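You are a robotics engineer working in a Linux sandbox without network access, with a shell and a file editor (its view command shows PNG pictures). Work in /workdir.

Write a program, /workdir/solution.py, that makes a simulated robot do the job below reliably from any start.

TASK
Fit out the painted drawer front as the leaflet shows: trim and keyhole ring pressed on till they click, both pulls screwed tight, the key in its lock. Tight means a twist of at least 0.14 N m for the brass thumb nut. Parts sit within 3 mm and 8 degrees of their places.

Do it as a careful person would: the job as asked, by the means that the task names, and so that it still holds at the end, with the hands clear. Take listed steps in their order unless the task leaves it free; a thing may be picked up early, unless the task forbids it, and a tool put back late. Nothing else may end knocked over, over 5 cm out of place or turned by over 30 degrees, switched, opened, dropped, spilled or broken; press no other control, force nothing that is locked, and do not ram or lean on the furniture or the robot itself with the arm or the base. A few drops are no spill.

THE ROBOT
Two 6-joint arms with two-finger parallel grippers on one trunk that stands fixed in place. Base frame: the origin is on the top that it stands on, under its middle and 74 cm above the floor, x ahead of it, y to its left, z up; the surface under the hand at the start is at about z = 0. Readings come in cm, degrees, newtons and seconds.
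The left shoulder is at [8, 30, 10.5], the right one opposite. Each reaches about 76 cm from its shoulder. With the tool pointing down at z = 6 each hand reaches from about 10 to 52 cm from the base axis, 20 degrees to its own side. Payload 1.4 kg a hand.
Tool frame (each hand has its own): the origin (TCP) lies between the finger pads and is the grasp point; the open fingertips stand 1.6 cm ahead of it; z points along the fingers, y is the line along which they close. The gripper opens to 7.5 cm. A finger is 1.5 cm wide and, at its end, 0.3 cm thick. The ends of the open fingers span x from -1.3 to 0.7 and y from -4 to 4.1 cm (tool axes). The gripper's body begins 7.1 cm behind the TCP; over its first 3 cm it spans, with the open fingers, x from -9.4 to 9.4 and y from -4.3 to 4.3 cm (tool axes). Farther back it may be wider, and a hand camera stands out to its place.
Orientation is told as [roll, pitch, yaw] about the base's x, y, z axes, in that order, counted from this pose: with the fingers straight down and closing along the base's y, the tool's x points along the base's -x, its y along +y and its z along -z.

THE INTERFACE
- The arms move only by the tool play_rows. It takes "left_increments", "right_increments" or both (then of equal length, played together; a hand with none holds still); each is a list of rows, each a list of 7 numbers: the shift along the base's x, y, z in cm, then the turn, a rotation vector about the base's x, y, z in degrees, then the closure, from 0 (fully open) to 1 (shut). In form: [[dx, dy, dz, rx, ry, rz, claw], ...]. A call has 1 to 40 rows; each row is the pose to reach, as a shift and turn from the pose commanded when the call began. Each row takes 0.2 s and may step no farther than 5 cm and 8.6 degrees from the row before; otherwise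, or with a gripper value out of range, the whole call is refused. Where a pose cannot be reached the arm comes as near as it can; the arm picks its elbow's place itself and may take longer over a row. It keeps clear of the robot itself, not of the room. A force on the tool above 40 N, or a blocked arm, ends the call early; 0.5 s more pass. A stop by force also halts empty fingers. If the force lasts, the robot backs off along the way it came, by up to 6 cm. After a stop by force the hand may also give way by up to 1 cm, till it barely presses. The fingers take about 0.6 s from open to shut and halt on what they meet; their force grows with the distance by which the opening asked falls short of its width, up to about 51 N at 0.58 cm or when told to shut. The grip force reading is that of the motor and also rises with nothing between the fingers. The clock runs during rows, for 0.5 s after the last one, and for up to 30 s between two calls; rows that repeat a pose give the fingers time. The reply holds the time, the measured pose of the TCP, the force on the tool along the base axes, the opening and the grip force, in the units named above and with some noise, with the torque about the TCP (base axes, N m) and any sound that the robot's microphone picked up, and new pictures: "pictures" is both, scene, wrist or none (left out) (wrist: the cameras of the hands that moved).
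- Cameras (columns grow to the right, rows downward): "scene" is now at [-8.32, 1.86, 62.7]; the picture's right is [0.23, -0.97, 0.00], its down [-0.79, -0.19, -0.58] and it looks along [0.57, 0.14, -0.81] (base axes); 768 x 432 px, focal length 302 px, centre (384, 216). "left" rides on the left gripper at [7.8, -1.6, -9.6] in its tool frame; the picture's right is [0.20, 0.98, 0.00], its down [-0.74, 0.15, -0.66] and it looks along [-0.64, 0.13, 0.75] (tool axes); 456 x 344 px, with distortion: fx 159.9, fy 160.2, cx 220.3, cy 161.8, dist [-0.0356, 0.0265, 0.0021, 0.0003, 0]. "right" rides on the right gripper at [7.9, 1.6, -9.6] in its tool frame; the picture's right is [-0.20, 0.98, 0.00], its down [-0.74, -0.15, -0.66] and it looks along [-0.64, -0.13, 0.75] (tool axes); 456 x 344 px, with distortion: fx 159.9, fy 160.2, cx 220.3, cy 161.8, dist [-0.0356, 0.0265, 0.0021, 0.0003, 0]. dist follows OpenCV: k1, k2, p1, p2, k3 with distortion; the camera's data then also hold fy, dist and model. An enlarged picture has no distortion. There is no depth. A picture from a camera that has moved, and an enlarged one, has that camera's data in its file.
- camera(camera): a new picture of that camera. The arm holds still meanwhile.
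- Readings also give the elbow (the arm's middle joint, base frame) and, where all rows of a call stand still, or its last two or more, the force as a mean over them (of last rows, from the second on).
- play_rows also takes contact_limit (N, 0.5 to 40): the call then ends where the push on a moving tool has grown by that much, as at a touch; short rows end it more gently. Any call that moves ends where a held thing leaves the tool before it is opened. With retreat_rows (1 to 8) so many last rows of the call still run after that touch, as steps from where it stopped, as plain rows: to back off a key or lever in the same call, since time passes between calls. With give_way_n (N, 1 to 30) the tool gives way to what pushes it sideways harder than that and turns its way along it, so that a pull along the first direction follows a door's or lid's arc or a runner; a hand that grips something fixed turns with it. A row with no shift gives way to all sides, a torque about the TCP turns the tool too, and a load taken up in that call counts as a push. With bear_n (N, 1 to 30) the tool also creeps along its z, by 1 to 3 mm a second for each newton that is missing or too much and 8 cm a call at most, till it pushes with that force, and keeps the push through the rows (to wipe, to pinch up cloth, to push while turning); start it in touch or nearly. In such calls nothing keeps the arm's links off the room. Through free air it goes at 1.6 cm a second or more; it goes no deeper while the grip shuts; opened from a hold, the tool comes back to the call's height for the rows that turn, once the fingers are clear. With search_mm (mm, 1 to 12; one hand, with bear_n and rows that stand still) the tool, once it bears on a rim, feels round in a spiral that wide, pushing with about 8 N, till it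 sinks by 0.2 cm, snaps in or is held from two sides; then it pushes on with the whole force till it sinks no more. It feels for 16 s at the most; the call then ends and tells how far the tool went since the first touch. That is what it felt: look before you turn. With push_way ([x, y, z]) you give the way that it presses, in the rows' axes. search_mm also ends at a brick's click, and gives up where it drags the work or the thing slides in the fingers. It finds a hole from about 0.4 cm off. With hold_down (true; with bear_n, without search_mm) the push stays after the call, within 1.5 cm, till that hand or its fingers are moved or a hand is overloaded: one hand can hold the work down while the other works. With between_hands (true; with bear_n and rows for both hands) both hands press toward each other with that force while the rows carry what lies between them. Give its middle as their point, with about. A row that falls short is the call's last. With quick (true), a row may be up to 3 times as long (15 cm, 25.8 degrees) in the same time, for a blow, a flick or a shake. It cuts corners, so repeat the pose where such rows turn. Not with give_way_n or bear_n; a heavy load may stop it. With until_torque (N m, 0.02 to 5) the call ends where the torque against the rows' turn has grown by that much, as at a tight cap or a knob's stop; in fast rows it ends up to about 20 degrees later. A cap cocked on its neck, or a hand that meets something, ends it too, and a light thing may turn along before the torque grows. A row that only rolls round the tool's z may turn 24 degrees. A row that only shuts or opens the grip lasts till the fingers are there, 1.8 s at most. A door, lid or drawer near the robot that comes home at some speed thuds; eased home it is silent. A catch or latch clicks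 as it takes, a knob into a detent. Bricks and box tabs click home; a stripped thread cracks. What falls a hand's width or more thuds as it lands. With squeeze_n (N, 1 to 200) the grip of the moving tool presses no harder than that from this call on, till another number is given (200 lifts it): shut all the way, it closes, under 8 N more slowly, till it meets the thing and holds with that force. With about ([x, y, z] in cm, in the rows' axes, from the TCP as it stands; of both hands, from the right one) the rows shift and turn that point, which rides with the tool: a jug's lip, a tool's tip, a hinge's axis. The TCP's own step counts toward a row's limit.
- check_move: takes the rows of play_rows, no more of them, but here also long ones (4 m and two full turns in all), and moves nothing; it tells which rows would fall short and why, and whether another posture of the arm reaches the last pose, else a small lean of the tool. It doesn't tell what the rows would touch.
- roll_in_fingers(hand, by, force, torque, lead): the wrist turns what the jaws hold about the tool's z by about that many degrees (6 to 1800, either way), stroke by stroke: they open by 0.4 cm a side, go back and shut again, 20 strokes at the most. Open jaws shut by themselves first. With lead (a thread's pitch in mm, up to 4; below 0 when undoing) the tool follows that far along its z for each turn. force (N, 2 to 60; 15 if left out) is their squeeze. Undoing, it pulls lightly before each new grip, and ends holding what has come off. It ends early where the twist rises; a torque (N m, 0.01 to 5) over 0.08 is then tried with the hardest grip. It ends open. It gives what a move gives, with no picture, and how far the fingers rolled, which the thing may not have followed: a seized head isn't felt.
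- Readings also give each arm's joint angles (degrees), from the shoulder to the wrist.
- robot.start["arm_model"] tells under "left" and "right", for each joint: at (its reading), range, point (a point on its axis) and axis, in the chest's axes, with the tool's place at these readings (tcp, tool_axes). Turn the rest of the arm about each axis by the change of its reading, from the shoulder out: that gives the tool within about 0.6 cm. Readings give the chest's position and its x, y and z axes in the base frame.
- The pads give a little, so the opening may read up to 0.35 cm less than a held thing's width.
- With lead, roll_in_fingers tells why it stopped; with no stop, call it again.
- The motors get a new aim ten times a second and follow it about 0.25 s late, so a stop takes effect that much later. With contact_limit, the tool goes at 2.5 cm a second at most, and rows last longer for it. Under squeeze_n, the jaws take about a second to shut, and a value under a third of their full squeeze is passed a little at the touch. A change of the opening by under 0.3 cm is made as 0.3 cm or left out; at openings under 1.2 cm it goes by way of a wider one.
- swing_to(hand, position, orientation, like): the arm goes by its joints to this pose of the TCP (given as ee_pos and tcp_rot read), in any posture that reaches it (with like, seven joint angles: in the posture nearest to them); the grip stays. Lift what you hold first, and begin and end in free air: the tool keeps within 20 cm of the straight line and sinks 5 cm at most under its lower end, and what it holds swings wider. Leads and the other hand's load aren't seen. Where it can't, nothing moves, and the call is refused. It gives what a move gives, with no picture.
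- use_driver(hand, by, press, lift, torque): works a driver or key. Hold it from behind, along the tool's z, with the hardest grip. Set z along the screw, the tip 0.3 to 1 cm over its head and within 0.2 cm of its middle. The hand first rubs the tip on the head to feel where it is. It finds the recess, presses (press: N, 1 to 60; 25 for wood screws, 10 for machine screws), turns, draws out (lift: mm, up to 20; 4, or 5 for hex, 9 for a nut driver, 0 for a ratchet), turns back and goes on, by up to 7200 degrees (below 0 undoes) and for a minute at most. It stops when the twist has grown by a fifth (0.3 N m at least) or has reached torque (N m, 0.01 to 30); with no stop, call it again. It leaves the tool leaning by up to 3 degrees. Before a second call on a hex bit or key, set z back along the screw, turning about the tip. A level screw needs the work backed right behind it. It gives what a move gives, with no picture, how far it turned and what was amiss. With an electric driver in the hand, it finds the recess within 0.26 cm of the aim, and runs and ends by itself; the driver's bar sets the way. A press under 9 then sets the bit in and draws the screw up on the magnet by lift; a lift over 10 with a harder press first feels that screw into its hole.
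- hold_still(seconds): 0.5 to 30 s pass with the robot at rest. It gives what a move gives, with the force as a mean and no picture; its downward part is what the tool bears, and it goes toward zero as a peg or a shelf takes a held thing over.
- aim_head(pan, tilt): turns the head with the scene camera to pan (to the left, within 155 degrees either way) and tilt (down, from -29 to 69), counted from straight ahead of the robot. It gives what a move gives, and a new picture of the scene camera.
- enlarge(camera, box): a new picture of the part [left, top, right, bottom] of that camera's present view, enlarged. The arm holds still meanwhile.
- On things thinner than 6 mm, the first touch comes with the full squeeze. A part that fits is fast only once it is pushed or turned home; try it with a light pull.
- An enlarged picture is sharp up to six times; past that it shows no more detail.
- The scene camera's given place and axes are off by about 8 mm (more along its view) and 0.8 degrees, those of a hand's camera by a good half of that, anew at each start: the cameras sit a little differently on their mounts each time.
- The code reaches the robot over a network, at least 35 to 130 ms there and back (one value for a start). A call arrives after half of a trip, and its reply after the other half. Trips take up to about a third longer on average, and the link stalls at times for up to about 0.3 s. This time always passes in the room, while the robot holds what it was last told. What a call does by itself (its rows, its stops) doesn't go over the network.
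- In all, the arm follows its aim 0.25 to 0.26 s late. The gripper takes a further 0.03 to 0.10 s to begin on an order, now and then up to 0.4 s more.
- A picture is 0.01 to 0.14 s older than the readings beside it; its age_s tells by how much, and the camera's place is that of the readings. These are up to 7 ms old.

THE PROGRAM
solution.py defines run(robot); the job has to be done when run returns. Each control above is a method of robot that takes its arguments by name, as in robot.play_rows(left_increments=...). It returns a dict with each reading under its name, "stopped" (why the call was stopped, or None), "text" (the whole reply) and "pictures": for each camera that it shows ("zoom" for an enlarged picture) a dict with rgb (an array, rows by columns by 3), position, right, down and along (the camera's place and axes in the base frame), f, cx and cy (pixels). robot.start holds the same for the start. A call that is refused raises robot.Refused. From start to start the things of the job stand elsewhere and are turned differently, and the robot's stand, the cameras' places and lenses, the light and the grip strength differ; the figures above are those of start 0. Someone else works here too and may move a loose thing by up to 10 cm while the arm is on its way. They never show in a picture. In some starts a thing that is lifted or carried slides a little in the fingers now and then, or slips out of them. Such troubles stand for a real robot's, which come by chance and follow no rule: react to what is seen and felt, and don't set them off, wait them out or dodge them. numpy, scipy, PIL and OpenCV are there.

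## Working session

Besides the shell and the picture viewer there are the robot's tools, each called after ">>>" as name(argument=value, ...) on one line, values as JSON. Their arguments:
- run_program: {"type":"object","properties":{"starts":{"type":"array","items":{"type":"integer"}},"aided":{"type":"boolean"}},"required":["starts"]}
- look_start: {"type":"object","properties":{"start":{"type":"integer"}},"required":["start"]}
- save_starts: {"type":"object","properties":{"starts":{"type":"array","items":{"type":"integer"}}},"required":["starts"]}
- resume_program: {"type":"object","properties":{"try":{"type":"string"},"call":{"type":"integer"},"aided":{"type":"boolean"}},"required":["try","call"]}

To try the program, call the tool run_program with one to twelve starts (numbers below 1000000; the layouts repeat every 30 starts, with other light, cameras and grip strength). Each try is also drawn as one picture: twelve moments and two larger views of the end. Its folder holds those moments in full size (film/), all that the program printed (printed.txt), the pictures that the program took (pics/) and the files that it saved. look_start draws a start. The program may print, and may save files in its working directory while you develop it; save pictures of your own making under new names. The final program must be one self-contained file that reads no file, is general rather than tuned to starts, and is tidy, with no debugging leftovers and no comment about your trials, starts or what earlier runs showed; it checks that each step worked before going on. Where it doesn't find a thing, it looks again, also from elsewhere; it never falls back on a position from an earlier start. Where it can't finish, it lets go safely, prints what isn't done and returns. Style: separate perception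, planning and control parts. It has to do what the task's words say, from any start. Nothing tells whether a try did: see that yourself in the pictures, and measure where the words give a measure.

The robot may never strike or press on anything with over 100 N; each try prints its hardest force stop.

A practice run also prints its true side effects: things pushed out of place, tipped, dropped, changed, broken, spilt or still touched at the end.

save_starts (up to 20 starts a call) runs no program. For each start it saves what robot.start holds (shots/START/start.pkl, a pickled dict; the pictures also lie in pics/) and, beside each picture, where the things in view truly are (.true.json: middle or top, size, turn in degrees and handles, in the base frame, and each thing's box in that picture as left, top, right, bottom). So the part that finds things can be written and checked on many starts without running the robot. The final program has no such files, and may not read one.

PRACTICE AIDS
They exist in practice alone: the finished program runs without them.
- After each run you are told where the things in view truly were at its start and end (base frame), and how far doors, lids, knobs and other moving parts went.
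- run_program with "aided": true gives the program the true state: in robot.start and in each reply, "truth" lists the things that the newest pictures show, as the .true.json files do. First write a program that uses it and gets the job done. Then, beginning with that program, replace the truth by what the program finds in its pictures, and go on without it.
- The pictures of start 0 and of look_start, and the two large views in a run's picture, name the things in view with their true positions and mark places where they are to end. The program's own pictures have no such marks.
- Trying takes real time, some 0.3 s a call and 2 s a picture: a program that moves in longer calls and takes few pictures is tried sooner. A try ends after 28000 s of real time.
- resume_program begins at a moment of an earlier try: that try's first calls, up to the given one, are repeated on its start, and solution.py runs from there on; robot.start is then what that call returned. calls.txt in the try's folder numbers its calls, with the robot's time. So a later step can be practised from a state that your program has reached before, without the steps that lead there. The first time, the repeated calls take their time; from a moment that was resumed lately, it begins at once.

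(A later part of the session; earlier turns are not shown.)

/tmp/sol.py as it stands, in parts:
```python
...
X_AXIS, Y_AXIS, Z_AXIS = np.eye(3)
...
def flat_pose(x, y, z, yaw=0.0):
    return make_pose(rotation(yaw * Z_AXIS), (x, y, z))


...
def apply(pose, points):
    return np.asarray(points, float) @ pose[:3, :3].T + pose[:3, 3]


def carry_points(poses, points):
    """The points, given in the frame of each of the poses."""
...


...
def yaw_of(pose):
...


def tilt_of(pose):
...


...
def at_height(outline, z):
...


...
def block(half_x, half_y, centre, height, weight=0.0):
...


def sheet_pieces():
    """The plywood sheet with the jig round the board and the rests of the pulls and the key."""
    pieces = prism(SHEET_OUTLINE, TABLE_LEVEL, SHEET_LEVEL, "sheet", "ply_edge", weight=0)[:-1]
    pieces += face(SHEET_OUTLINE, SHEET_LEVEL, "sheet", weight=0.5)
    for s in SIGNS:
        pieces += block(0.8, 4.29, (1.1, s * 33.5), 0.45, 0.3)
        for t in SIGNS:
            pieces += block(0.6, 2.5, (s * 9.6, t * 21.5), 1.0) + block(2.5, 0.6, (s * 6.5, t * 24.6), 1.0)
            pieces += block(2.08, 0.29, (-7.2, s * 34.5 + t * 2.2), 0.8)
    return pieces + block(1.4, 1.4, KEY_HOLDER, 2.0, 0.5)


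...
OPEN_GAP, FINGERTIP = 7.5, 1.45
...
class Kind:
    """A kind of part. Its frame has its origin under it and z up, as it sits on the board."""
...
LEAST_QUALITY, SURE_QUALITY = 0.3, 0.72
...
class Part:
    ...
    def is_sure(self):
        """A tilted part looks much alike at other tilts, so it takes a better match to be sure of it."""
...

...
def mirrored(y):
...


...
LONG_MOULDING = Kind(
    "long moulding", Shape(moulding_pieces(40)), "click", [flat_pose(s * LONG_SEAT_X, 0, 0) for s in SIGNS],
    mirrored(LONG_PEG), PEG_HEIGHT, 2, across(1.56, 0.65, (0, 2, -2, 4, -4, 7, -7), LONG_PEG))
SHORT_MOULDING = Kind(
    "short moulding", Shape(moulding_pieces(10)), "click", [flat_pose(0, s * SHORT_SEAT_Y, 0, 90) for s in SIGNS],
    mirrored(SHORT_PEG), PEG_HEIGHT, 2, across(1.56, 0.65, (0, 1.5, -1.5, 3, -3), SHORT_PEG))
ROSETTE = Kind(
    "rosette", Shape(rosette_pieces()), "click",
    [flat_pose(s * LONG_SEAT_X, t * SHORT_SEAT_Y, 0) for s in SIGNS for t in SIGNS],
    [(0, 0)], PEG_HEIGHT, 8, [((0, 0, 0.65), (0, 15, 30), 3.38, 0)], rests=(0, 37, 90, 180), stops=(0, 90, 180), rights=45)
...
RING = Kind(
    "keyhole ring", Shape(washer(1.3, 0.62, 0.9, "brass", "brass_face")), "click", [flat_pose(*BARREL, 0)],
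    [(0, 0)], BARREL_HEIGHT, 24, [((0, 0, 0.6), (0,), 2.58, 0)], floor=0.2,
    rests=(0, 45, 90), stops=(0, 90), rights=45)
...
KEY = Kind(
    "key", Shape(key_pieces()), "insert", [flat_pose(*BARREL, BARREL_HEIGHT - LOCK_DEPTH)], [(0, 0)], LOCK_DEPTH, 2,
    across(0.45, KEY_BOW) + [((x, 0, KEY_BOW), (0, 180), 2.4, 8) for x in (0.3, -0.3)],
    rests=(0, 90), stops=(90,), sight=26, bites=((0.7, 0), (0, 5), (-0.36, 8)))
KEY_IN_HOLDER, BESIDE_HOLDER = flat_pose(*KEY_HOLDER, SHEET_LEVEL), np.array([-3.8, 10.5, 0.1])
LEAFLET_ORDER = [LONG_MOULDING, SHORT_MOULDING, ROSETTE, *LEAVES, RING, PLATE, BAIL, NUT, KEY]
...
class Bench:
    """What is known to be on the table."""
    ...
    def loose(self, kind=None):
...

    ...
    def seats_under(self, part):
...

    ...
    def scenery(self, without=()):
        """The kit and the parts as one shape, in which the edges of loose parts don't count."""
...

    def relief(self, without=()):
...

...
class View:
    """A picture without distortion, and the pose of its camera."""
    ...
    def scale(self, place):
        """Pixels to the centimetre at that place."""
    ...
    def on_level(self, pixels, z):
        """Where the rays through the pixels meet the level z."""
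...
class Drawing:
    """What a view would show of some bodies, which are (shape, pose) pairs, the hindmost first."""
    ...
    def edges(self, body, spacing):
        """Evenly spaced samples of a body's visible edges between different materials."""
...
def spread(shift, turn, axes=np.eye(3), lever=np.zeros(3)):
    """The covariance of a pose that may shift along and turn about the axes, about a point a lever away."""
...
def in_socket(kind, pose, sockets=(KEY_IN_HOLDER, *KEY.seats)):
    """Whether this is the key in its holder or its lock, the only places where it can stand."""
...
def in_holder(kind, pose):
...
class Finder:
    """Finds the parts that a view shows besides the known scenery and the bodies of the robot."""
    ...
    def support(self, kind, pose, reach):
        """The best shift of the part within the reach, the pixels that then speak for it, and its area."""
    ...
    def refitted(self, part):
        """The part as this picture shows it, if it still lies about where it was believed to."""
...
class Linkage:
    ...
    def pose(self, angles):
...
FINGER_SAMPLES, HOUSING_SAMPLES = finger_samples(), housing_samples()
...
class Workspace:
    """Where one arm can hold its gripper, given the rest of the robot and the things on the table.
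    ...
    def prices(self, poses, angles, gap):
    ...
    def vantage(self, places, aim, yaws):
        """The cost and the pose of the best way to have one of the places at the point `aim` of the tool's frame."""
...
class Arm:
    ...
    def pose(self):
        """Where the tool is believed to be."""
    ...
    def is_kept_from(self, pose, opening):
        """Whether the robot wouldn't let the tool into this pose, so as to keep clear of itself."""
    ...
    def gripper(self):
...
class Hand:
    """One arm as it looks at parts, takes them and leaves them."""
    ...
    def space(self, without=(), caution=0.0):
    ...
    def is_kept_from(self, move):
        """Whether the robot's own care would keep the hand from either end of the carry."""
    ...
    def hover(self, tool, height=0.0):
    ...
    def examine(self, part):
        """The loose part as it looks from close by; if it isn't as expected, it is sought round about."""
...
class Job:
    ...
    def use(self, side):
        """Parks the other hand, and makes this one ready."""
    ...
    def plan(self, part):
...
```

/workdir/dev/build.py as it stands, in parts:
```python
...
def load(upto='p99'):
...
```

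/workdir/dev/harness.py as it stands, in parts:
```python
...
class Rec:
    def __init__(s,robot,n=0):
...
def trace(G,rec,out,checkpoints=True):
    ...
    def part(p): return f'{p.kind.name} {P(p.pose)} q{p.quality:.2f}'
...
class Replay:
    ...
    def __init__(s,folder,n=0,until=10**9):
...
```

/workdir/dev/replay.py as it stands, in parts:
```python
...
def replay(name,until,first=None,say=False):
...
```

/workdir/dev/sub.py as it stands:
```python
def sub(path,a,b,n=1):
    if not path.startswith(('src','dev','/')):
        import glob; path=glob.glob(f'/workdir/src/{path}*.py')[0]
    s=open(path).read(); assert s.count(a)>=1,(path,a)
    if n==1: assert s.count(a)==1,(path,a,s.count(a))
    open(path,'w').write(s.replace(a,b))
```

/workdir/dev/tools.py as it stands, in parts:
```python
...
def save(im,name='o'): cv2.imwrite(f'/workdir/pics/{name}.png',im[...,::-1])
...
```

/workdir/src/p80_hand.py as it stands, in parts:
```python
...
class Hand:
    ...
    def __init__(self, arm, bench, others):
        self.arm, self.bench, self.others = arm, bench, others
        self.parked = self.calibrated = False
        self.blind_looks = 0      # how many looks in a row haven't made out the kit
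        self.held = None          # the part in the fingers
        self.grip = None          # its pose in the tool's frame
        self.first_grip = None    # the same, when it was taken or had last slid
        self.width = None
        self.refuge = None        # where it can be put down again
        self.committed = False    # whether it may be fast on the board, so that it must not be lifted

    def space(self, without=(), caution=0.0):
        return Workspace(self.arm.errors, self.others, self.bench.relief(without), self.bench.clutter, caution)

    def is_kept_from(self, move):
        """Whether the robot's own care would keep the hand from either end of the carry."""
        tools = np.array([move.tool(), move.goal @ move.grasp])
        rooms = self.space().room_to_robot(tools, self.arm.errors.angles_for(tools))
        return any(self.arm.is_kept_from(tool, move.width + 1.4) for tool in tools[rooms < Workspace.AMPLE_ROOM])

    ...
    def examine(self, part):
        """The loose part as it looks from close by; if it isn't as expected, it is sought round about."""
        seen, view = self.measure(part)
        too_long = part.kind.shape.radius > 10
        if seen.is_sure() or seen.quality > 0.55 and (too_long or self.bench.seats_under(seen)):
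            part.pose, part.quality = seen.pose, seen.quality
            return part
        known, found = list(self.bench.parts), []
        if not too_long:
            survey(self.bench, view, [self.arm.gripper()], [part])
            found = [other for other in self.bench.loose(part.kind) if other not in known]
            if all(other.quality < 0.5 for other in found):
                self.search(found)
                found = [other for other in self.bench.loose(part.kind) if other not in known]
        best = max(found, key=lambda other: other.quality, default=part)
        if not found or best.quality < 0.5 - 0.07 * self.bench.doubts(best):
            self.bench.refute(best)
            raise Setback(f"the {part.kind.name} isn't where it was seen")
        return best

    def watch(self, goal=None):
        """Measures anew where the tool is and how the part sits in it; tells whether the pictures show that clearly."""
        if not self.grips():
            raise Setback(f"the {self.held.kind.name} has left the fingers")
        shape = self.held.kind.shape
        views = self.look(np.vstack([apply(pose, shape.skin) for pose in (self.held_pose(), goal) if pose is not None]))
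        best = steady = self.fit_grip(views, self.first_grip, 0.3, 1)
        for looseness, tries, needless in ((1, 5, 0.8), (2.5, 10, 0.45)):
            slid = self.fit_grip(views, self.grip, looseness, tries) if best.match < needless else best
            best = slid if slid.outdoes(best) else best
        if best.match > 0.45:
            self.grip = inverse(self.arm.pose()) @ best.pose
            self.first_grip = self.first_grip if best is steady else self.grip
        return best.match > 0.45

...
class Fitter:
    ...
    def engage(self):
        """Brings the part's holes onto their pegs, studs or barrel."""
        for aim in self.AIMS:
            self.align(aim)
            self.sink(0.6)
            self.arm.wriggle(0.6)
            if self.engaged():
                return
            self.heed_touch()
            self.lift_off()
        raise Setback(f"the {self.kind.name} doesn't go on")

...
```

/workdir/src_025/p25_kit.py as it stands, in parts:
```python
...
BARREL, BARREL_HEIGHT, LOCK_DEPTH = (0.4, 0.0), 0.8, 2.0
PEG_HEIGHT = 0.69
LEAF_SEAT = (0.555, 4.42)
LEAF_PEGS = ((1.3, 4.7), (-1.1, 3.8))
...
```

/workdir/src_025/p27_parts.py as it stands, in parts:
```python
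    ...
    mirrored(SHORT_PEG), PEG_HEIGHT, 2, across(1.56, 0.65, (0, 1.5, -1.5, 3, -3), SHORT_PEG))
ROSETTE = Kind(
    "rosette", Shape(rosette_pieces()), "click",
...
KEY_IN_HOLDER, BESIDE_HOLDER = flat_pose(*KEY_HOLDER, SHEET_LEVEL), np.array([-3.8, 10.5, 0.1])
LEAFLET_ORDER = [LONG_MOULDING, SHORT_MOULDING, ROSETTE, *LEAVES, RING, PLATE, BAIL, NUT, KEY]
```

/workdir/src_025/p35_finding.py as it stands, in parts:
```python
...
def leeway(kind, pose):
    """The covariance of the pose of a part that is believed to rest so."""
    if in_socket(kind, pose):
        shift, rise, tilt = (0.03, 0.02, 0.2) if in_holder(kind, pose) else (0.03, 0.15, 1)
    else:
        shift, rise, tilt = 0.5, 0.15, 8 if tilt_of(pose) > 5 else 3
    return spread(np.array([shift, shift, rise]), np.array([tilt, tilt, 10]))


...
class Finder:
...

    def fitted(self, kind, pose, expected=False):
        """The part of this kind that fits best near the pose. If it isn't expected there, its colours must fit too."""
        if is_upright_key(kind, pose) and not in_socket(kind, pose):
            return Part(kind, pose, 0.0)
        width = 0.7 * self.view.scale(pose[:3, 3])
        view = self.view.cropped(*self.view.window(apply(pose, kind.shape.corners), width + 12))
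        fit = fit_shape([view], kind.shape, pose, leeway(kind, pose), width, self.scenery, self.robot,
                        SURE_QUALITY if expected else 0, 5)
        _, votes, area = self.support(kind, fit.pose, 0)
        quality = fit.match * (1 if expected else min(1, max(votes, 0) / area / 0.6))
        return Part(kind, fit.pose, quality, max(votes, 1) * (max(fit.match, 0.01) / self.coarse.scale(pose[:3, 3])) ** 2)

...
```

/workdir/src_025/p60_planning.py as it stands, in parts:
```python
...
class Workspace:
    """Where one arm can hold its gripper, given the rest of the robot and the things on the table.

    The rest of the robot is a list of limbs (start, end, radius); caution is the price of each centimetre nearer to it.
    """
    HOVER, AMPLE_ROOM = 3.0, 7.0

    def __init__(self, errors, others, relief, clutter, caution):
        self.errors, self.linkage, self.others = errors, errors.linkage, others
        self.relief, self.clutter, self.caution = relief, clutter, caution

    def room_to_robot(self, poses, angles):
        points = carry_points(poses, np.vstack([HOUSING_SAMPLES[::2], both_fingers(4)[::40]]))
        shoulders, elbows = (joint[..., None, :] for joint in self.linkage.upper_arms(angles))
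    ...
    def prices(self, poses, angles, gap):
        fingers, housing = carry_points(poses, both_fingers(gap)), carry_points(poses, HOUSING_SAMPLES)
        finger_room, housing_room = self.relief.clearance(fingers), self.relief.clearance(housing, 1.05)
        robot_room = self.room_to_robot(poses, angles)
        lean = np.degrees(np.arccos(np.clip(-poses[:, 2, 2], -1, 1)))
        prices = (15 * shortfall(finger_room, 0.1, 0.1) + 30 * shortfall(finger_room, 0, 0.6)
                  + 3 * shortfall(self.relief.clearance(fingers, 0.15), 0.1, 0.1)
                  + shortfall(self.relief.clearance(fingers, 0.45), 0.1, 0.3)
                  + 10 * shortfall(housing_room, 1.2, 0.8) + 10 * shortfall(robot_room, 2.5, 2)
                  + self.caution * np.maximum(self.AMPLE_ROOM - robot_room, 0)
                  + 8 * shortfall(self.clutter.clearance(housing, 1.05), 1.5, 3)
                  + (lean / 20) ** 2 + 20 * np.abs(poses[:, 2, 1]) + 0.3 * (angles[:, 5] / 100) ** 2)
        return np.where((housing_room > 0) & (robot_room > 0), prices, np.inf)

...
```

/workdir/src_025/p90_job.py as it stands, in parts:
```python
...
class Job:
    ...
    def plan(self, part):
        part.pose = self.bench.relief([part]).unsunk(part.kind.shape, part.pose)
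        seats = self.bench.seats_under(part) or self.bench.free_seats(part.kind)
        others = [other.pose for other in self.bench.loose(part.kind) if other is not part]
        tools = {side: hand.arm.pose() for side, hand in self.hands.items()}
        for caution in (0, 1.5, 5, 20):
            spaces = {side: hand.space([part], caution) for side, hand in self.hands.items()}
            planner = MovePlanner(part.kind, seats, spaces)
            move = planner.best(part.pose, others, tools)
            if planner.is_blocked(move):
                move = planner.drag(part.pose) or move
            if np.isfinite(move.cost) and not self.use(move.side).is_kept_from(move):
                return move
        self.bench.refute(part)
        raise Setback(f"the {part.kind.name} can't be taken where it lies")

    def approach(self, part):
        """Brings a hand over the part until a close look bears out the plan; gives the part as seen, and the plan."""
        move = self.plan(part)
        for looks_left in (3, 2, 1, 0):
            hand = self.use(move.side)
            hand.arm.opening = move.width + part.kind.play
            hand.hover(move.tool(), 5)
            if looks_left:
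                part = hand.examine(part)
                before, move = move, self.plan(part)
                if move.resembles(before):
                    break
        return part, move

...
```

View /workdir/pics/o.png

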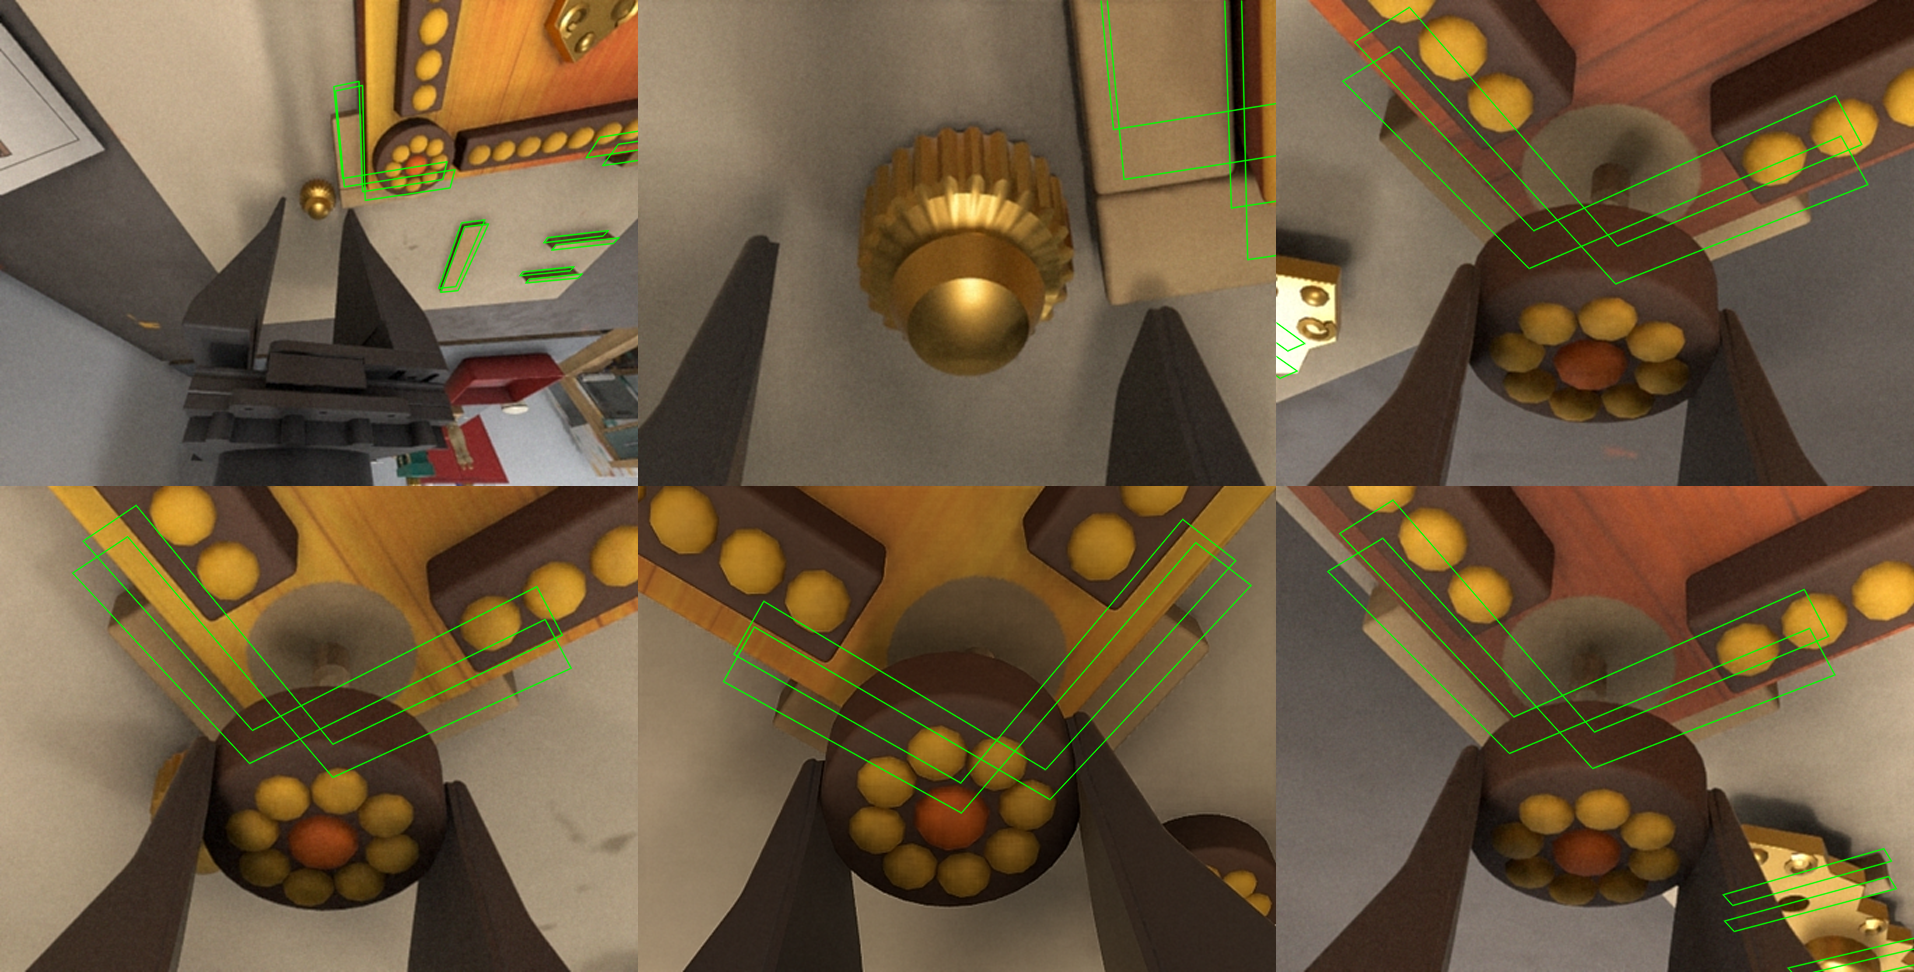

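```bash
cd /workdir/dev; cat >> t.py <<'E'
V=[]
j,L=replay('025_6',1066,1040); V+=L[1045]['views']
for n in ns:
    j,L=replay('025_6',n+18,n); ls=[l for l in L.values() if l['held'] and l['tool'][2,3]>2 and abs(l['tool'][0,3])<9 and abs(l['tool'][1,3])<24]
    V.append(ls[0]['views'][1])
for i,(x,y) in [(0,(332,117)),(0,(357,113)),(1,(1110,303)),(1,(1098,193)),(1,(1232,176)),(2,(1380,137)),(2,(1810,222)),(3,(109,628)),(3,(516,711)),(4,(774,722)),(4,(1208,648)),(5,(1363,628)),(5,(1780,707))]:
    p=np.array([x-638*(i%3),y-486*(i//3)])/1.4
    print(i,*[V[i].on_level(p,z)[:2] for z in (-1.2,-1,-.8,-.6,-.4)])
E
python3 t.py
```

```text
0 [10.47 20.1 ] [10.48 20.04] [10.49 19.99] [10.49 19.93] [10.5  19.87]
0 [ 9.26 20.14] [ 9.29 20.08] [ 9.32 20.02] [ 9.35 19.97] [ 9.37 19.91]
1 [10.46 25.65] [10.47 25.5 ] [10.48 25.35] [10.49 25.2 ] [10.49 25.05]
1 [10.46 24.24] [10.47 24.11] [10.48 23.98] [10.49 23.86] [10.49 23.73]
1 [ 9.1  24.28] [ 9.14 24.15] [ 9.17 24.03] [ 9.2 23.9] [ 9.23 23.77]
2 [-5.24 25.61] [-5.13 25.47] [-5.03 25.32] [-4.92 25.17] [-4.81 25.02]
2 [-10.72  20.23] [-10.53  20.17] [-10.33  20.1 ] [-10.14  20.03] [-9.95 19.97]
3 [10.54 20.21] [10.42 20.12] [10.3  20.04] [10.18 19.95] [10.06 19.86]
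3 [ 5.26 25.74] [ 5.22 25.58] [ 5.17 25.41] [ 5.13 25.25] [ 5.08 25.08]
4 [  5.12 -25.55] [  5.09 -25.43] [  5.06 -25.3 ] [  5.03 -25.18] [  5.   -25.05]
4 [ 10.52 -20.18] [ 10.41 -20.13] [ 10.3  -20.09] [ 10.2  -20.04] [ 10.09 -19.99]
5 [-10.67 -20.26] [-10.52 -20.15] [-10.37 -20.05] [-10.22 -19.94] [-10.06 -19.83]
5 [ -5.18 -25.65] [ -5.12 -25.45] [ -5.06 -25.26] [ -4.99 -25.07] [ -4.93 -24.87]
```

```bash
cd /workdir; for s in 0 5 6 15 16 17 18; do awk '/=====/{if(k)printf "%s%d ",k,n; k=substr($5,1,2); n=0} / sink /{n++} END{printf "%s%d\n",k,n}' runs/025_start$s/trace.txt; done; cat dev/keyset.py | head -50; ls -la pics/*.pkl; head -30 dev/keydim.py
```

```text
lo1 lo1 sh1 sh1 ro1 ro1 ro1 ro1 le2 ri1 ke2 ba1 ba1 ba1 ba1 th1 th1 th1 th1 ke1
lo1 lo1 sh1 sh1 ro1 ro1 ro1 ro1 le1 ri1 ke1 ba1 ba1 ba1 ba1 th1 th1 th1 th1 ke1
lo1 lo2 sh2 sh1 ro1 ro1 ro1 ro1 le1 ri1 ke1 ba1 ba2 ba1 ba1 th1 th1 th1 th1 ke0
lo1 lo1 sh1 sh1 ro1 ro1 ro1 ro1 le1 ri1 ke1 ba1 ba1 ba1 ba1 th1 th1 th1 th1 ke1
lo1 lo1 sh1 sh1 ro1 ro1 ro1 ro1 le1 ri1 ke1 ba1 ba1 ba1 ba1 th1 th1 th1 th1 ke1
lo1 lo1 sh1 sh1 ro1 ro1 ro1 ro1 le1 ri1 ke1 ba1 ba1 ba1 ba1 th1 th1 th1 th1 ke1
lo1 lo1 sh1 sh1 ro1 ro1 ro1 ro1 le1 ri2 ke1 ba1 ba1 ba1 ba1 th1 th1 th1 th1 ke2
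from hd import *
import pickle, sol
D=pickle.load(open('/workdir/pics/keylooks.pkl','rb'))
KINDS={k.name:k for k in LEAFLET_ORDER}
def get(name,n):
    l=dict(D[name,n]); l['views']=[View(*v) for v in l['views']]; l['n']=n
    b=Bench(); b.parts=[Part(KINDS[a],p,1.0,1.0,np.eye(4) if s else None) for a,p,s in l['parts']]; l['bench']=b; l['scenery']=b.scenery(); return l
def crop(l,pose,k=1.0,size=(300,330),outline=True,which=-1):
    v=l['views'][which]; im=v.rgb.copy()
    if outline:
        e=Drawing(v,[(l['scenery'],np.eye(4)),(KEY.shape,pose),(gripper_shape(l['gap']),l['tool'])]).edges(1,5)
        if e is not None:
            for p in e.pixels: im[int(p[1]),int(p[0])]=(0,255,0)
    c=v.project(apply(pose,np.array([0,0,2.3]))); w=np.array(size)/k
    M=np.array([[k,0,size[0]/2-k*c[0]],[0,k,size[1]/2-k*c[1]]]); im=cv2.warpAffine(im,M,size,flags=cv2.INTER_CUBIC)
    cv2.putText(im,str(l['n']),(4,16),0,.55,(255,255,255),2); return im
def sheet(ims,cols):
    while len(ims)%cols: ims.append(0*ims[0])
    save(np.vstack([np.hstack(ims[i:i+cols]) for i in range(0,len(ims),cols)]))
-rw-r--r-- 1 agent agent  26961644 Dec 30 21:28 pics/V7.pkl
-rw-r--r-- 1 agent agent   7963144 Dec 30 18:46 pics/big12.pkl
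-rw-r--r-- 1 agent agent  14663670 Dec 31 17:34 pics/fallen.pkl
-rw-r--r-- 1 agent agent       864 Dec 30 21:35 pics/finger.pkl
-rw-r--r-- 1 agent agent  85820966 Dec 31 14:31 pics/keyfit.pkl
-rw-r--r-- 1 agent agent 186957313 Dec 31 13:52 pics/keylooks.pkl
-rw-r--r-- 1 agent agent  41922950 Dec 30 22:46 pics/m9.pkl
-rw-r--r-- 1 agent agent      2819 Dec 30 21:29 pics/parts.pkl
-rw-r--r-- 1 agent agent      3268 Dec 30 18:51 pics/poses7.pkl
-rw-r--r-- 1 agent agent      3438 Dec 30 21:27 pics/poses7b.pkl
-rw-r--r-- 1 agent agent      3450 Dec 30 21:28 pics/poses7c.pkl
from hd import *
import pickle,sol
D=pickle.load(open('/workdir/pics/keyfit.pkl','rb')); K={k.name:k for k in LEAFLET_ORDER}
def keyshape(R=1.185,T=.48,r=.228,b=.55,tip=.12,ch=.15):
    bow = moved(washer(R, b, T, "key", "key_face"), make_pose(rotation(90 * Y_AXIS), (-T/2, 0, KEY_BOW)))
    return Shape(lathe([(tip, 0), (r, ch), (r, KEY_BOW - R+.005)], "key") + bow)
def scen(d): return Shape(KIT.pieces+[q for n,p,s in d['parts'] if n!='key' for q in moved(K[n].shape.pieces,p,0)])
if __name__=='__main__':
  seat=KEY.seats[0]
  for kw in ({},dict(R=1.2,T=.5),dict(R=1.2,T=.5,r=.24),dict(R=1.2,T=.5,r=.25),dict(R=1.2,T=.51,r=.24),dict(R=1.2,T=.5,r=.24,b=.6),dict(R=1.2,T=.5,r=.24,b=.5)):
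    S=keyshape(**kw); row=[]
    for d in D:
        if d['last']:
            v=View(*d['views'][-1]); B=[(scen(d),np.eye(4))]; F=[(gripper_shape(d['gap']),d['tool'])]
            f=fit_shape([v],S,seat,spread(np.array([.1,.1,.3]),np.array([1.5,1.5,5])),20,B,F,1,6)
            row.append('%5.2f/%.2f'%(f.pose[2,3]+1.2,f.match))
    print(*row,kw)
```

```bash
cd /workdir; head -16 dev/tools.py; cat dev/build.py; cd dev; cat > t.py <<'E'
from replay import *
import pickle
OUT=[]
_m=sol.Hand.measure
def enc(parts): return [(LEAFLET_ORDER.index(p.kind),p.pose.copy(),p.quality,p.evidence,None if p.seat is None else [i for i,s in enumerate(p.kind.seats) if s is p.seat][0]) for p in parts]
def measure(s,part):
    p0=part.pose.copy(); r=_m(s,part)
    if in_holder(part.kind,p0):
        v=r[1]; OUT.append(dict(name=CUR['name'],n=CUR['r'].n,view=(v.rgb,v.focal,v.centre,v.pose),robot=[s.arm.gripper()],parts=enc(s.bench.parts),pose=p0))
    return r
sol.Hand.measure=measure
for st in (0,5,6,15,16,17,18):
    name=f'025_{st}'; CUR['name']=name
    n=[int(l.split()[0]) for l in open(f'/workdir/runs/025_start{st}/trace.txt') if '===== key ' in l][0]
    try: replay(name,n+(14 if st!=6 else 380),n)
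    except Exception as e: print(e)
pickle.dump(OUT,open('../pics/holder.pkl','wb')); print([(o['name'],o['n']) for o in OUT])
E
time python3 t.py
```

```text
import sys,pickle,glob,time
sys.path.insert(0,'/workdir/dev')
import build; S=build.load()
from sol import *
from mont import mont
from stitch import stitch
np.set_printoptions(precision=3,suppress=True,linewidth=170)
def rundir(run,start='*'): return glob.glob(f'/workdir/runs/{int(run):03d}_start{start}')[0]
def load(run,start='*'): return pickle.load(open(rundir(run,start)+'/log.pkl','rb'))
def cam_pose(p): return make_pose(Rotation.from_matrix(np.array([p['right'],p['down'],p['along']]).T).as_matrix(),p['position'])
def mkview(p,pose=None):
    rgb=p['rgb']; c=(p['cx'],p['cy'])
    if 'dist' in p:
        K=np.array([[p['f'],0,p['cx']-.5],[0,p['fy'],p['cy']-.5],[0,0,1]]); K2=K.copy(); K2[1,1]=p['f']
        m=cv2.initUndistortRectifyMap(K,np.array(p['dist']),None,K2,rgb.shape[1::-1],cv2.CV_32FC1); rgb=cv2.remap(rgb,*m,cv2.INTER_CUBIC)
    return View(rgb,p['f'],c,cam_pose(p) if pose is None else pose)
import glob,sys,types
def source(upto='p99'):
    return ''.join(open(f).read() for f in sorted(glob.glob('/workdir/src/p*.py')) if f.split('/')[-1][:3]<=upto)
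def load(upto='p99'):
    import os
    path='/tmp/sol.py'; open(path,'w').write(source(upto))
    m=types.ModuleType('sol'); m.__file__=path; sys.modules['sol']=m
    exec(compile(source(upto),path,'exec'),m.__dict__); return m
if __name__=='__main__':
    # no argument: the clean program; otherwise the arguments of harness.install, e.g. "steps=3" or "resume=('020_start1',412)" or ""
    tail=f"\n\nimport sys\nsys.path.insert(0,'/workdir/dev')\nimport harness\nharness.install(globals(),{sys.argv[1]})\n" if len(sys.argv)>1 else ''
    open('/workdir/solution.py','w').write(source()+tail)
[('025_0', 1003), ('025_0', 1006), ('025_5', 1083), ('025_5', 1086), ('025_6', 1169), ('025_6', 1282), ('025_6', 1410), ('025_6', 1523), ('025_15', 973), ('025_15', 976), ('025_16', 1386), ('025_16', 1389), ('025_17', 1222), ('025_17', 1225), ('025_18', 1081), ('025_18', 1084)]
real	0m48.122s
user	0m50.766s
sys	0m0.512s
```

```bash
cd /workdir; python3 - <<'E'
import sys; sys.path.insert(0,'dev')
from sub import sub
sub('dev/build.py',"glob.glob('/workdir/src/p*.py')","glob.glob('/workdir/'+os.environ.get('SRC','src')+'/p*.py')")
sub('dev/build.py',"import glob,sys,types","import glob,sys,types,os")
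sub('p25',"block(0.6, 2.5, (s * 9.6, t * 21.5), 1.0) + block(2.5, 0.6, (s * 6.5, t * 24.6), 1.0)","block(0.65, 2.0, (s * 9.75, t * 22.05), 1.2) + block(2.68, 0.65, (s * 7.73, t * 24.7), 1.2)")
E
cat > dev/sets.py <<'E'
from hd import *
import pickle, sol
def bench_of(d):
    b=Bench(); b.parts=[Part(LEAFLET_ORDER[k],p,q,e,None if s is None else LEAFLET_ORDER[k].seats[s]) for k,p,q,e,s in d['parts']]; b.leaflet=d.get('leaflet',[]); return b
def show(v,bodies,k=1,hide=()):
    im=cv2.resize(v.rgb,None,fx=k,fy=k,interpolation=cv2.INTER_CUBIC); d=Drawing(v,list(bodies)+list(hide))
    for i in range(len(bodies)):
        e=d.edges(i,5/k)
        if e is not None:
            for p in e.pixels*k: im[int(p[1]),int(p[0])]=(0,255,0)
    return im
def sheet(ims,cols):
    while len(ims)%cols: ims.append(0*ims[0])
    save(np.vstack([np.hstack(ims[i:i+cols]) for i in range(0,len(ims),cols)]))
E
cd dev; cat > t.py <<'E'
from sets import *
D=pickle.load(open('../pics/holder.pkl','rb'))
for d in D:
    b=bench_of(d); part=b.loose(KEY)[0]; v=View(*d['view']); f=Finder(v,b.scenery([part]),b.relief([part]),d['robot']); row=[]
    for tilt in (.2,1,2,3):
        sol.leeway=lambda k,p: spread(np.array([.03,.03,.02]),np.array([tilt,tilt,10]),lever=-Z_AXIS*1.)
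        s=f.refitted(part); bow=apply(s.pose,np.array([0,0,4.6]))-apply(KEY_IN_HOLDER,np.array([0,0,4.6]))
        row.append('q%.2f y%4.0f %5.2f %5.2f |'%(s.quality,yaw_of(s.pose),*bow[:2]))
    print(d['name'],d['n'],*row)
E
python3 t.py
```

```text
025_0 1003 q0.67 y   0  0.03  0.01 | q0.51 y  -2  0.07  0.02 | q0.50 y  -2  0.07  0.02 | q0.67 y   0  0.03  0.02 |
025_0 1006 q0.82 y   0  0.03  0.01 | q0.82 y   0  0.03  0.01 | q0.82 y   0  0.03  0.01 | q0.82 y   0  0.03  0.01 |
025_5 1083 q0.66 y  -0 -0.00 -0.02 | q0.66 y  -0 -0.00 -0.03 | q0.66 y  -0 -0.00 -0.03 | q0.66 y  -0 -0.00 -0.03 |
025_5 1086 q0.67 y  -0 -0.00 -0.03 | q0.67 y  -0 -0.01 -0.06 | q0.67 y  -0 -0.01 -0.07 | q0.67 y  -0 -0.01 -0.07 |
025_6 1169 q0.28 y  -6 -0.05  0.01 | q0.50 y   0  0.32  0.21 | q0.50 y   0  0.32  0.24 | q0.33 y  16  0.19  0.21 |
025_6 1282 q0.28 y  -7 -0.05  0.01 | q0.49 y   0  0.32  0.21 | q0.50 y   0  0.32  0.24 | q0.34 y  15  0.18  0.21 |
025_6 1410 q0.34 y -10 -0.01  0.00 | q0.33 y  -2  0.34  0.22 | q0.75 y   3  0.29  0.26 | q0.35 y -16  0.21  0.25 |
025_6 1523 q0.24 y  -6 -0.05  0.00 | q0.50 y   0  0.31  0.21 | q0.50 y   0  0.31  0.24 | q0.32 y  15  0.18  0.21 |
025_15 973 q0.49 y  -3  0.06  0.01 | q0.49 y  -3  0.06  0.01 | q0.48 y  -3  0.06  0.01 | q0.48 y  -3  0.06  0.01 |
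025_15 976 q0.74 y   0  0.01  0.02 | q0.50 y  -2  0.06  0.02 | q0.74 y   0  0.01  0.02 | q0.50 y  -2  0.06  0.02 |
025_16 1386 q0.62 y  -1  0.03 -0.00 | q0.62 y  -1  0.03  0.00 | q0.62 y  -1  0.03  0.00 | q0.61 y  -1  0.03  0.00 |
025_16 1389 q0.64 y  -1  0.03 -0.01 | q0.63 y  -1  0.03 -0.02 | q0.63 y  -1  0.03 -0.02 | q0.64 y  -1  0.03 -0.02 |
025_17 1222 q0.66 y  -1  0.00  0.01 | q0.67 y  -1  0.00  0.01 | q0.67 y  -1  0.00  0.01 | q0.67 y  -1  0.00  0.01 |
025_17 1225 q0.54 y  -2  0.02  0.03 | q0.59 y  -2  0.03  0.07 | q0.59 y  -2  0.03  0.08 | q0.59 y  -2  0.03  0.08 |
025_18 1081 q0.66 y  -1  0.01  0.02 | q0.65 y  -1  0.01  0.02 | q0.65 y  -1  0.01  0.02 | q0.65 y  -1  0.01  0.03 |
025_18 1084 q0.64 y  -1  0.01  0.02 | q0.63 y  -1  0.01  0.03 | q0.62 y  -1  0.01  0.04 | q0.61 y  -1  0.01  0.04 |
```

```bash
cd /workdir/dev; cat > t.py <<'E'
from sets import *
D=pickle.load(open('../pics/holder.pkl','rb'))
_f=sol.fit_shape
for d in D:
    b=bench_of(d); part=b.loose(KEY)[0]; v=View(*d['view']); f=Finder(v,b.scenery([part]),b.relief([part]),d['robot']); row=[]
    for tilt,tries in ((1.5,5),(2.5,5),(2.5,12),(3.5,12)):
        sol.leeway=lambda k,p: spread(np.array([.03,.03,.02]),np.array([tilt,tilt,10]),lever=Z_AXIS*1.)
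        sol.fit_shape=lambda *a: _f(*a[:-1],tries)
        t=time.time(); s=f.refitted(part); bow=apply(s.pose,np.array([0,0,4.6]))-apply(KEY_IN_HOLDER,np.array([0,0,4.6]))
        row.append('q%.2f y%4.0f %5.2f %5.2f %.1fs|'%(s.quality,yaw_of(s.pose),*bow[:2],time.time()-t))
    print(d['name'],d['n'],*row)
E
python3 t.py
```

```text
025_0 1003 q0.68 y   0  0.03  0.02 0.4s| q0.54 y  -2  0.06  0.02 0.4s| q0.54 y  -2  0.06  0.02 0.8s| q0.54 y  -2  0.06  0.02 0.8s|
025_0 1006 q0.83 y  -0  0.03  0.01 0.3s| q0.83 y  -0  0.03  0.01 0.3s| q0.83 y  -0  0.03  0.01 0.7s| q0.83 y  -0  0.03  0.01 0.7s|
025_5 1083 q0.66 y  -0 -0.00 -0.03 0.4s| q0.66 y  -0 -0.00 -0.03 0.4s| q0.66 y  -0 -0.00 -0.03 0.9s| q0.66 y  -0 -0.00 -0.03 0.9s|
025_5 1086 q0.67 y  -0 -0.01 -0.05 0.5s| q0.67 y  -0 -0.01 -0.06 0.5s| q0.67 y  -0 -0.01 -0.06 1.1s| q0.67 y  -0 -0.01 -0.06 1.0s|
025_6 1169 q0.74 y   2  0.28  0.24 0.3s| q0.59 y  -1  0.33  0.24 0.3s| q0.59 y  -1  0.33  0.24 0.8s| q0.75 y   2  0.28  0.26 0.8s|
025_6 1282 q0.74 y   2  0.27  0.24 0.3s| q0.60 y  -1  0.33  0.25 0.4s| q0.60 y  -1  0.33  0.25 0.8s| q0.74 y   2  0.28  0.26 0.7s|
025_6 1410 q0.38 y  -9  0.03  0.24 0.3s| q0.36 y 158  0.27  0.24 0.4s| q0.46 y  -5  0.31  0.27 0.8s| q0.73 y   2  0.29  0.26 0.7s|
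025_6 1523 q0.73 y   2  0.27  0.24 0.3s| q0.57 y  -1  0.32  0.25 0.3s| q0.57 y  -1  0.32  0.25 0.8s| q0.73 y   2  0.27  0.26 0.7s|
025_15 973 q0.53 y  -2  0.05  0.01 0.4s| q0.53 y  -2  0.05  0.01 0.4s| q0.53 y  -2  0.05  0.01 0.8s| q0.53 y  -2  0.05  0.01 0.9s|
025_15 976 q0.49 y  -2  0.06  0.02 0.4s| q0.74 y   0  0.01  0.02 0.4s| q0.74 y   0  0.01  0.02 0.8s| q0.50 y  -2  0.06  0.02 0.9s|
025_16 1386 q0.64 y  -1  0.03  0.00 0.4s| q0.60 y  -1  0.03 -0.00 0.4s| q0.60 y  -1  0.03 -0.00 0.9s| q0.60 y  -1  0.03 -0.00 0.9s|
025_16 1389 q0.64 y  -2  0.03 -0.02 0.4s| q0.63 y  -2  0.03 -0.02 0.4s| q0.63 y  -2  0.03 -0.02 0.9s| q0.63 y  -2  0.03 -0.02 0.9s|
025_17 1222 q0.67 y  -1  0.00  0.01 0.3s| q0.67 y  -1  0.00  0.01 0.3s| q0.67 y  -1  0.00  0.01 0.7s| q0.67 y  -1  0.00  0.01 0.7s|
025_17 1225 q0.59 y  -2  0.03  0.07 0.4s| q0.59 y  -2  0.03  0.08 0.4s| q0.59 y  -2  0.03  0.08 0.9s| q0.63 y   0 -0.00  0.09 0.9s|
025_18 1081 q0.65 y  -1  0.01  0.02 0.4s| q0.65 y  -1  0.01  0.02 0.4s| q0.65 y  -1  0.01  0.02 0.9s| q0.65 y  -1  0.01  0.02 0.9s|
025_18 1084 q0.62 y  -1  0.01  0.03 0.4s| q0.62 y  -1  0.01  0.04 0.5s| q0.62 y  -1  0.01  0.04 1.1s| q0.63 y  -1  0.01  0.04 1.1s|
```

```bash
cd /workdir; python3 - <<'E'
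import sys; sys.path.insert(0,'dev')
from sub import sub
# key
sub('p35','''    if in_socket(kind, pose):
        shift, rise, tilt = (0.03, 0.02, 0.2) if in_holder(kind, pose) else (0.03, 0.15, 1)
    else:
        shift, rise, tilt = 0.5, 0.15, 8 if tilt_of(pose) > 5 else 3
    return spread(np.array([shift, shift, rise]), np.array([tilt, tilt, 10]))''',
'''    if in_socket(kind, pose):
        shift, rise, tilt = (0.03, 0.02, 3) if in_holder(kind, pose) else (0.03, 0.15, 1.5)
    else:
        shift, rise, tilt = 0.5, 0.15, 8 if tilt_of(pose) > 5 else 3
    return spread(np.array([shift, shift, rise]), np.array([tilt, tilt, 10]), lever=in_socket(kind, pose) * Z_AXIS)''')
sub('p35','''                        SURE_QUALITY if expected else 0, 5)
        _, votes''','''                        SURE_QUALITY if expected else 0, 12 if kind is KEY else 5)
        if kind in MOULDINGS:
            fit.pose = self.counted_off(kind, fit.pose)
        _, votes''')
sub('p35','''    def fitted(self, kind, pose, expected=False):''','''    def counted_off(self, kind, pose):
        """A moulding's beads all look alike: shifts it by as many of them as puts its ends where the picture shows them."""
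        counts = np.arange(-3, 4)
        poses = [pose @ flat_pose(0, count * BEAD_PITCH, 0) for count in counts]
        areas = np.array([self.support(kind, other, 0)[1] for other in poses]) / self.coarse.scale(pose[:3, 3]) ** 2
        return poses[np.argmax(areas - 0.6 * np.abs(counts))]

    def fitted(self, kind, pose, expected=False):''')
sub('p25',"PEG_HEIGHT = 0.69\n","PEG_HEIGHT, BEAD_PITCH = 0.69, 0.99\n")
sub('p27',"ROSETTE = Kind(","MOULDINGS = [LONG_MOULDING, SHORT_MOULDING]\nROSETTE = Kind(")
sub('p27',"LEAFLET_ORDER = [LONG_MOULDING, SHORT_MOULDING, ROSETTE","LEAFLET_ORDER = [*MOULDINGS, ROSETTE")
sub('p80','''        too_long = part.kind.shape.radius > 10
        if seen.is_sure() or seen.quality > 0.55 and (too_long or self.bench.seats_under(seen)):''',
'''        too_long = part.kind is LONG_MOULDING
        likely = seen.quality > 0.55 and (too_long or self.bench.seats_under(seen))
        if seen.is_sure() or likely or seen.quality > 0.35 and in_holder(part.kind, seen.pose):''')
sub('p80','''    def watch(self, goal=None):''','''    def examine_end(self, part):
        """Looks at an end of a long moulding, as its middle doesn't tell where it lies lengthwise."""
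        cost, tool = self.space().vantage(apply(part.pose, at_height(mirrored(19), 1)), (0, 0, 7), range(-90, 91, 30))
        if np.isfinite(cost):
            self.arm.opening = OPEN_GAP
            self.hover(tool)
            self.examine(part)

    def watch(self, goal=None):''')
sub('p80',"        for aim in self.AIMS:\n","        for aim in self.AIMS[:None if self.kind in (RING, KEY) else 4]:\n")
sub('p90','''        move = self.plan(part)
        for looks_left''','''        move = self.plan(part)
        if part.kind is LONG_MOULDING:
            self.use(move.side).examine_end(part)
            move = self.plan(part)
        for looks_left''')
# barred poses
sub('p80','''        return Workspace(self.arm.errors, self.others, self.bench.relief(without), self.bench.clutter, caution)''',
'''        return Workspace(self.arm.errors, self.others, self.barred, self.bench.relief(without), self.bench.clutter, caution)''')
sub('p80','''        return any(self.arm.is_kept_from(tool, move.width + 1.4) for tool in tools[rooms < Workspace.AMPLE_ROOM])''',
'''        barred = [tool for tool in tools[rooms < Workspace.AMPLE_ROOM] if self.arm.is_kept_from(tool, move.width + 1.4)]
        self.barred += barred
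        return bool(barred)''')
sub('p80','''        self.blind_looks = 0      # how''','''        self.barred = []          # the poses from which the robot's own care has kept the tool
        self.blind_looks = 0      # how''')
sub('p60','''    def __init__(self, errors, others, relief, clutter, caution):
        self.errors, self.linkage, self.others = errors, errors.linkage, others''','''    def __init__(self, errors, others, barred, relief, clutter, caution):
        self.errors, self.linkage, self.others, self.barred = errors, errors.linkage, others, barred''')
sub('p60','''        return np.where((housing_room > 0) & (robot_room > 0), prices, np.inf)''','''        for barred in self.barred:
            unlike = np.linalg.norm(carry_points(poses, HOUSING_SAMPLES[::9]) - apply(barred, HOUSING_SAMPLES[::9]), axis=2)
            prices[(unlike.mean(axis=1) < 4) & (robot_room < self.AMPLE_ROOM)] = np.inf
        return np.where((housing_room > 0) & (robot_room > 0), prices, np.inf)''')
sub('p60','''    The rest of the robot is a list of limbs (start, end, radius); caution is the price of each centimetre nearer to it.
''','''    The rest of the robot is a list of limbs (start, end, radius); caution is the price of each centimetre nearer to it.
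    Poses much like a barred one are left out.
''')
sub('p90',"for caution in (0, 1.5, 5, 20):","for caution in (0, 1.5, 5, 10, 20, 20, 20, 20, 20):")
sub('p90','''            if np.isfinite(move.cost) and not self.use(move.side).is_kept_from(move):
                return move
''','''            if np.isinf(move.cost):
                break
            if not self.use(move.side).is_kept_from(move):
                return move
''')
E
cat dev/plan_test.py | head -40; sed -n 120,175p dev/harness.py
```

```text
import sys; sys.path.insert(0,'/workdir/dev')
from hd import *
NAMES={'long moulding':LONG_MOULDING,'short moulding':SHORT_MOULDING,'corner rosette':ROSETTE,'left carved leaf':LEAVES[0],'right carved leaf':LEAVES[1],'brass back plate':PLATE,'brass bail pull':BAIL,'brass thumb nut':NUT,'drawer key':KEY}
def nominal():
    P=[Part(LONG_MOULDING,flat_pose(x,0,-2)) for x in (14.6,19.4)]
    for s in (1,-1):
        P+=[Part(SHORT_MOULDING,flat_pose(10.8,s*29,-2,90)),Part(ROSETTE,flat_pose(19.3,s*25,-2)),Part(ROSETTE,flat_pose(20.1,s*31.5,-2)),Part(LEAVES[s<0],flat_pose(8.15,s*38.5,-2)),
            Part(PLATE,flat_pose(-7.2,s*34.5,-1.2)),Part(BAIL,flat_pose(1.05,s*33.5,-1.55)),Part(NUT,flat_pose(15.3,s*33.5,-2)),Part(NUT,flat_pose(15.3,s*39,-2))]
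    return P+[Part(RING,flat_pose(20.2,38.45,-2)),Part(KEY,KEY_IN_HOLDER)]
def lay(kind,x,y,z,yaw,tilt):
    ax=rotation(yaw*Z_AXIS)@rotation(tilt*Y_AXIS); return make_pose(ax,(x,y,z-(kind.shape.points@ax[2]).min()))
def spaces_for(kx,ky,bench,without,caution=0):
    st=pickle.load(open('/workdir/shots/0/start.pkl','rb')); base=make_pose(position=(-kx,-ky,-3.4)); chest=make_pose(position=st['chest position'])
    E={s:ArmErrors(Linkage(st['arm_model'][s],base@chest),PARKED) for s in ('left','right')}
    pole=(apply(base,(0,0,0)),apply(base,(-3,0,60)),3.)
    return {s:Workspace(E[s],[pole]+E[o].linkage.limbs(PARKED),bench.relief(without),bench.clutter,caution) for s,o in (('left','right'),('right','left'))}
def lean(T): return np.degrees(np.arccos(-T[2,2].clip(-1,1)))
def whole(kx,ky,edit=None,only=None):
    b=Bench(); b.parts=nominal()
    if edit: edit(b)
    out=[]
    for kind in LEAFLET_ORDER:
        for part in b.loose(kind):
            if only and kind not in only: part.seat=part.pose=b.free_seats(kind)[0]; continue
            line=f'{kind.name[:6]}'
            for n in range(5):
                t=time.time(); sp=spaces_for(kx,ky,b,[part]); pl=MovePlanner(kind,b.free_seats(kind),sp); m=pl.best(part.pose,[p.pose for p in b.loose(kind) if p is not part],{s:x.linkage.pose(PARKED) for s,x in sp.items()})
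                line+=f' {m.side[0]}{m.cost:.0f}({lean(m.tool()):.0f}>{lean(m.goal@m.grasp):.0f})'
                if not np.isfinite(m.cost): line+=' FAIL'; break
                if m.seat is not None: break
                line+=f'@{m.goal[:3,3].round(0).astype(int).tolist()}t{tilt_of(m.goal):.0f} {time.time()-t:.1f}s'
                part.pose=m.goal if tilt_of(m.goal)>80 or kind.spins==1 else flat_pose(*m.goal[:2,3],apply(m.goal,kind.shape.points)[:,2].min()-.1)
            part.seat=part.pose=m.seat if m.seat is not None else b.free_seats(kind)[0]; out.append(line)
    print(kx,ky,' | '.join(out))
if __name__=='__main__':
    for kx,ky in ((29.2,2),(29.2,22),(29.2,-18),(24.2,12),(29.2,12)): whole(kx,ky)
    def raised(s,*a): init(s,*a); say('SETBACK',*a)
    G['Setback'].__init__=raised
    return say
def install(G,resume=None,steps=None,quiet=True,only=None,wall=None,extra=None):
    real=G['run']
    def run(robot):
        cv2.setNumThreads(1)
        rec=Rec(robot,resume[1] if resume else 0); out=open('trace.txt','w'); say=trace(G,rec,out); count=[0]
        if quiet: G['print']=lambda *a: (say('PRINT',*a), count.__setitem__(0,count[0]+1) if a[0].startswith('Setback') else print(*a))
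        if steps:
            f=G['Job'].fit_one; done=[0]
            def limited(s,k):
                if done[0]>=steps: raise G['Unfinished']('the trial ends here')
                done[0]+=1; f(s,k)
            G['Job'].fit_one=limited
        t0=time.time()
        if extra: __import__(extra).patch(G,say)
        if wall:
            rec.deadline=t0+wall+420
            f2=G['Job'].carry
            def timed(s,k):
                if time.time()-t0>wall: raise G['Unfinished']('the trial ends here')
                return f2(s,k)
            G['Job'].carry=timed
        start=int(os.getcwd().split('start')[-1].split('_')[0]) if only else 0
        if only and start in only:
            K=dict(zip('LSRlrgPBNK',G['LEAFLET_ORDER']))
            search=G['Finder'].search; now=['']
            G['Finder'].search=lambda s,kinds,*a: search(s,[G['KEY']] if now[0]=='K' and len(kinds)>1 else kinds,*a)
            def some(job):
                left=''; job.take_stock()
                for c in only[start]:
                    now[0]=c
                    try: job.fit_one(K[c])
                    except G['Unfinished'] as e: say('UNFINISHED',e); left+=c
                job.withdraw(); print('left:',left)
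            G['Job'].run=some
        try:
            if resume: thaw(G,f'/workdir/runs/{resume[0]}/job_{resume[1]}.pkl',rec).run()
            else: real(rec)
        except Done: say('CUT OFF'); print('cut off')
        except Exception:
            say(traceback.format_exc()); print(traceback.format_exc()[-500:])
        print('setbacks',count[0],'t %.0f'%rec.t,'calls',rec.n,'cpu %.0f rss %.0f'%(time.process_time(),resource.getrusage(0).ru_maxrss/1e3))
    G['run']=run
class Done(BaseException): pass
class Replay:
    """Answers the program's calls from a recorded try."""
    class Refused(Exception): pass
    def __init__(s,folder,n=0,until=10**9):
        s.folder=folder; L=read_log(folder); s.start=L[0][3]; s.log={e[0]:e for e in L}; s.n=n; s.t=0; s.until=until
    def __getattr__(s,name):
        def g(**k):
            s.n+=1
            if s.n>s.until or s.n not in s.log: raise Done
            _,n,k0,o=s.log[s.n]
```

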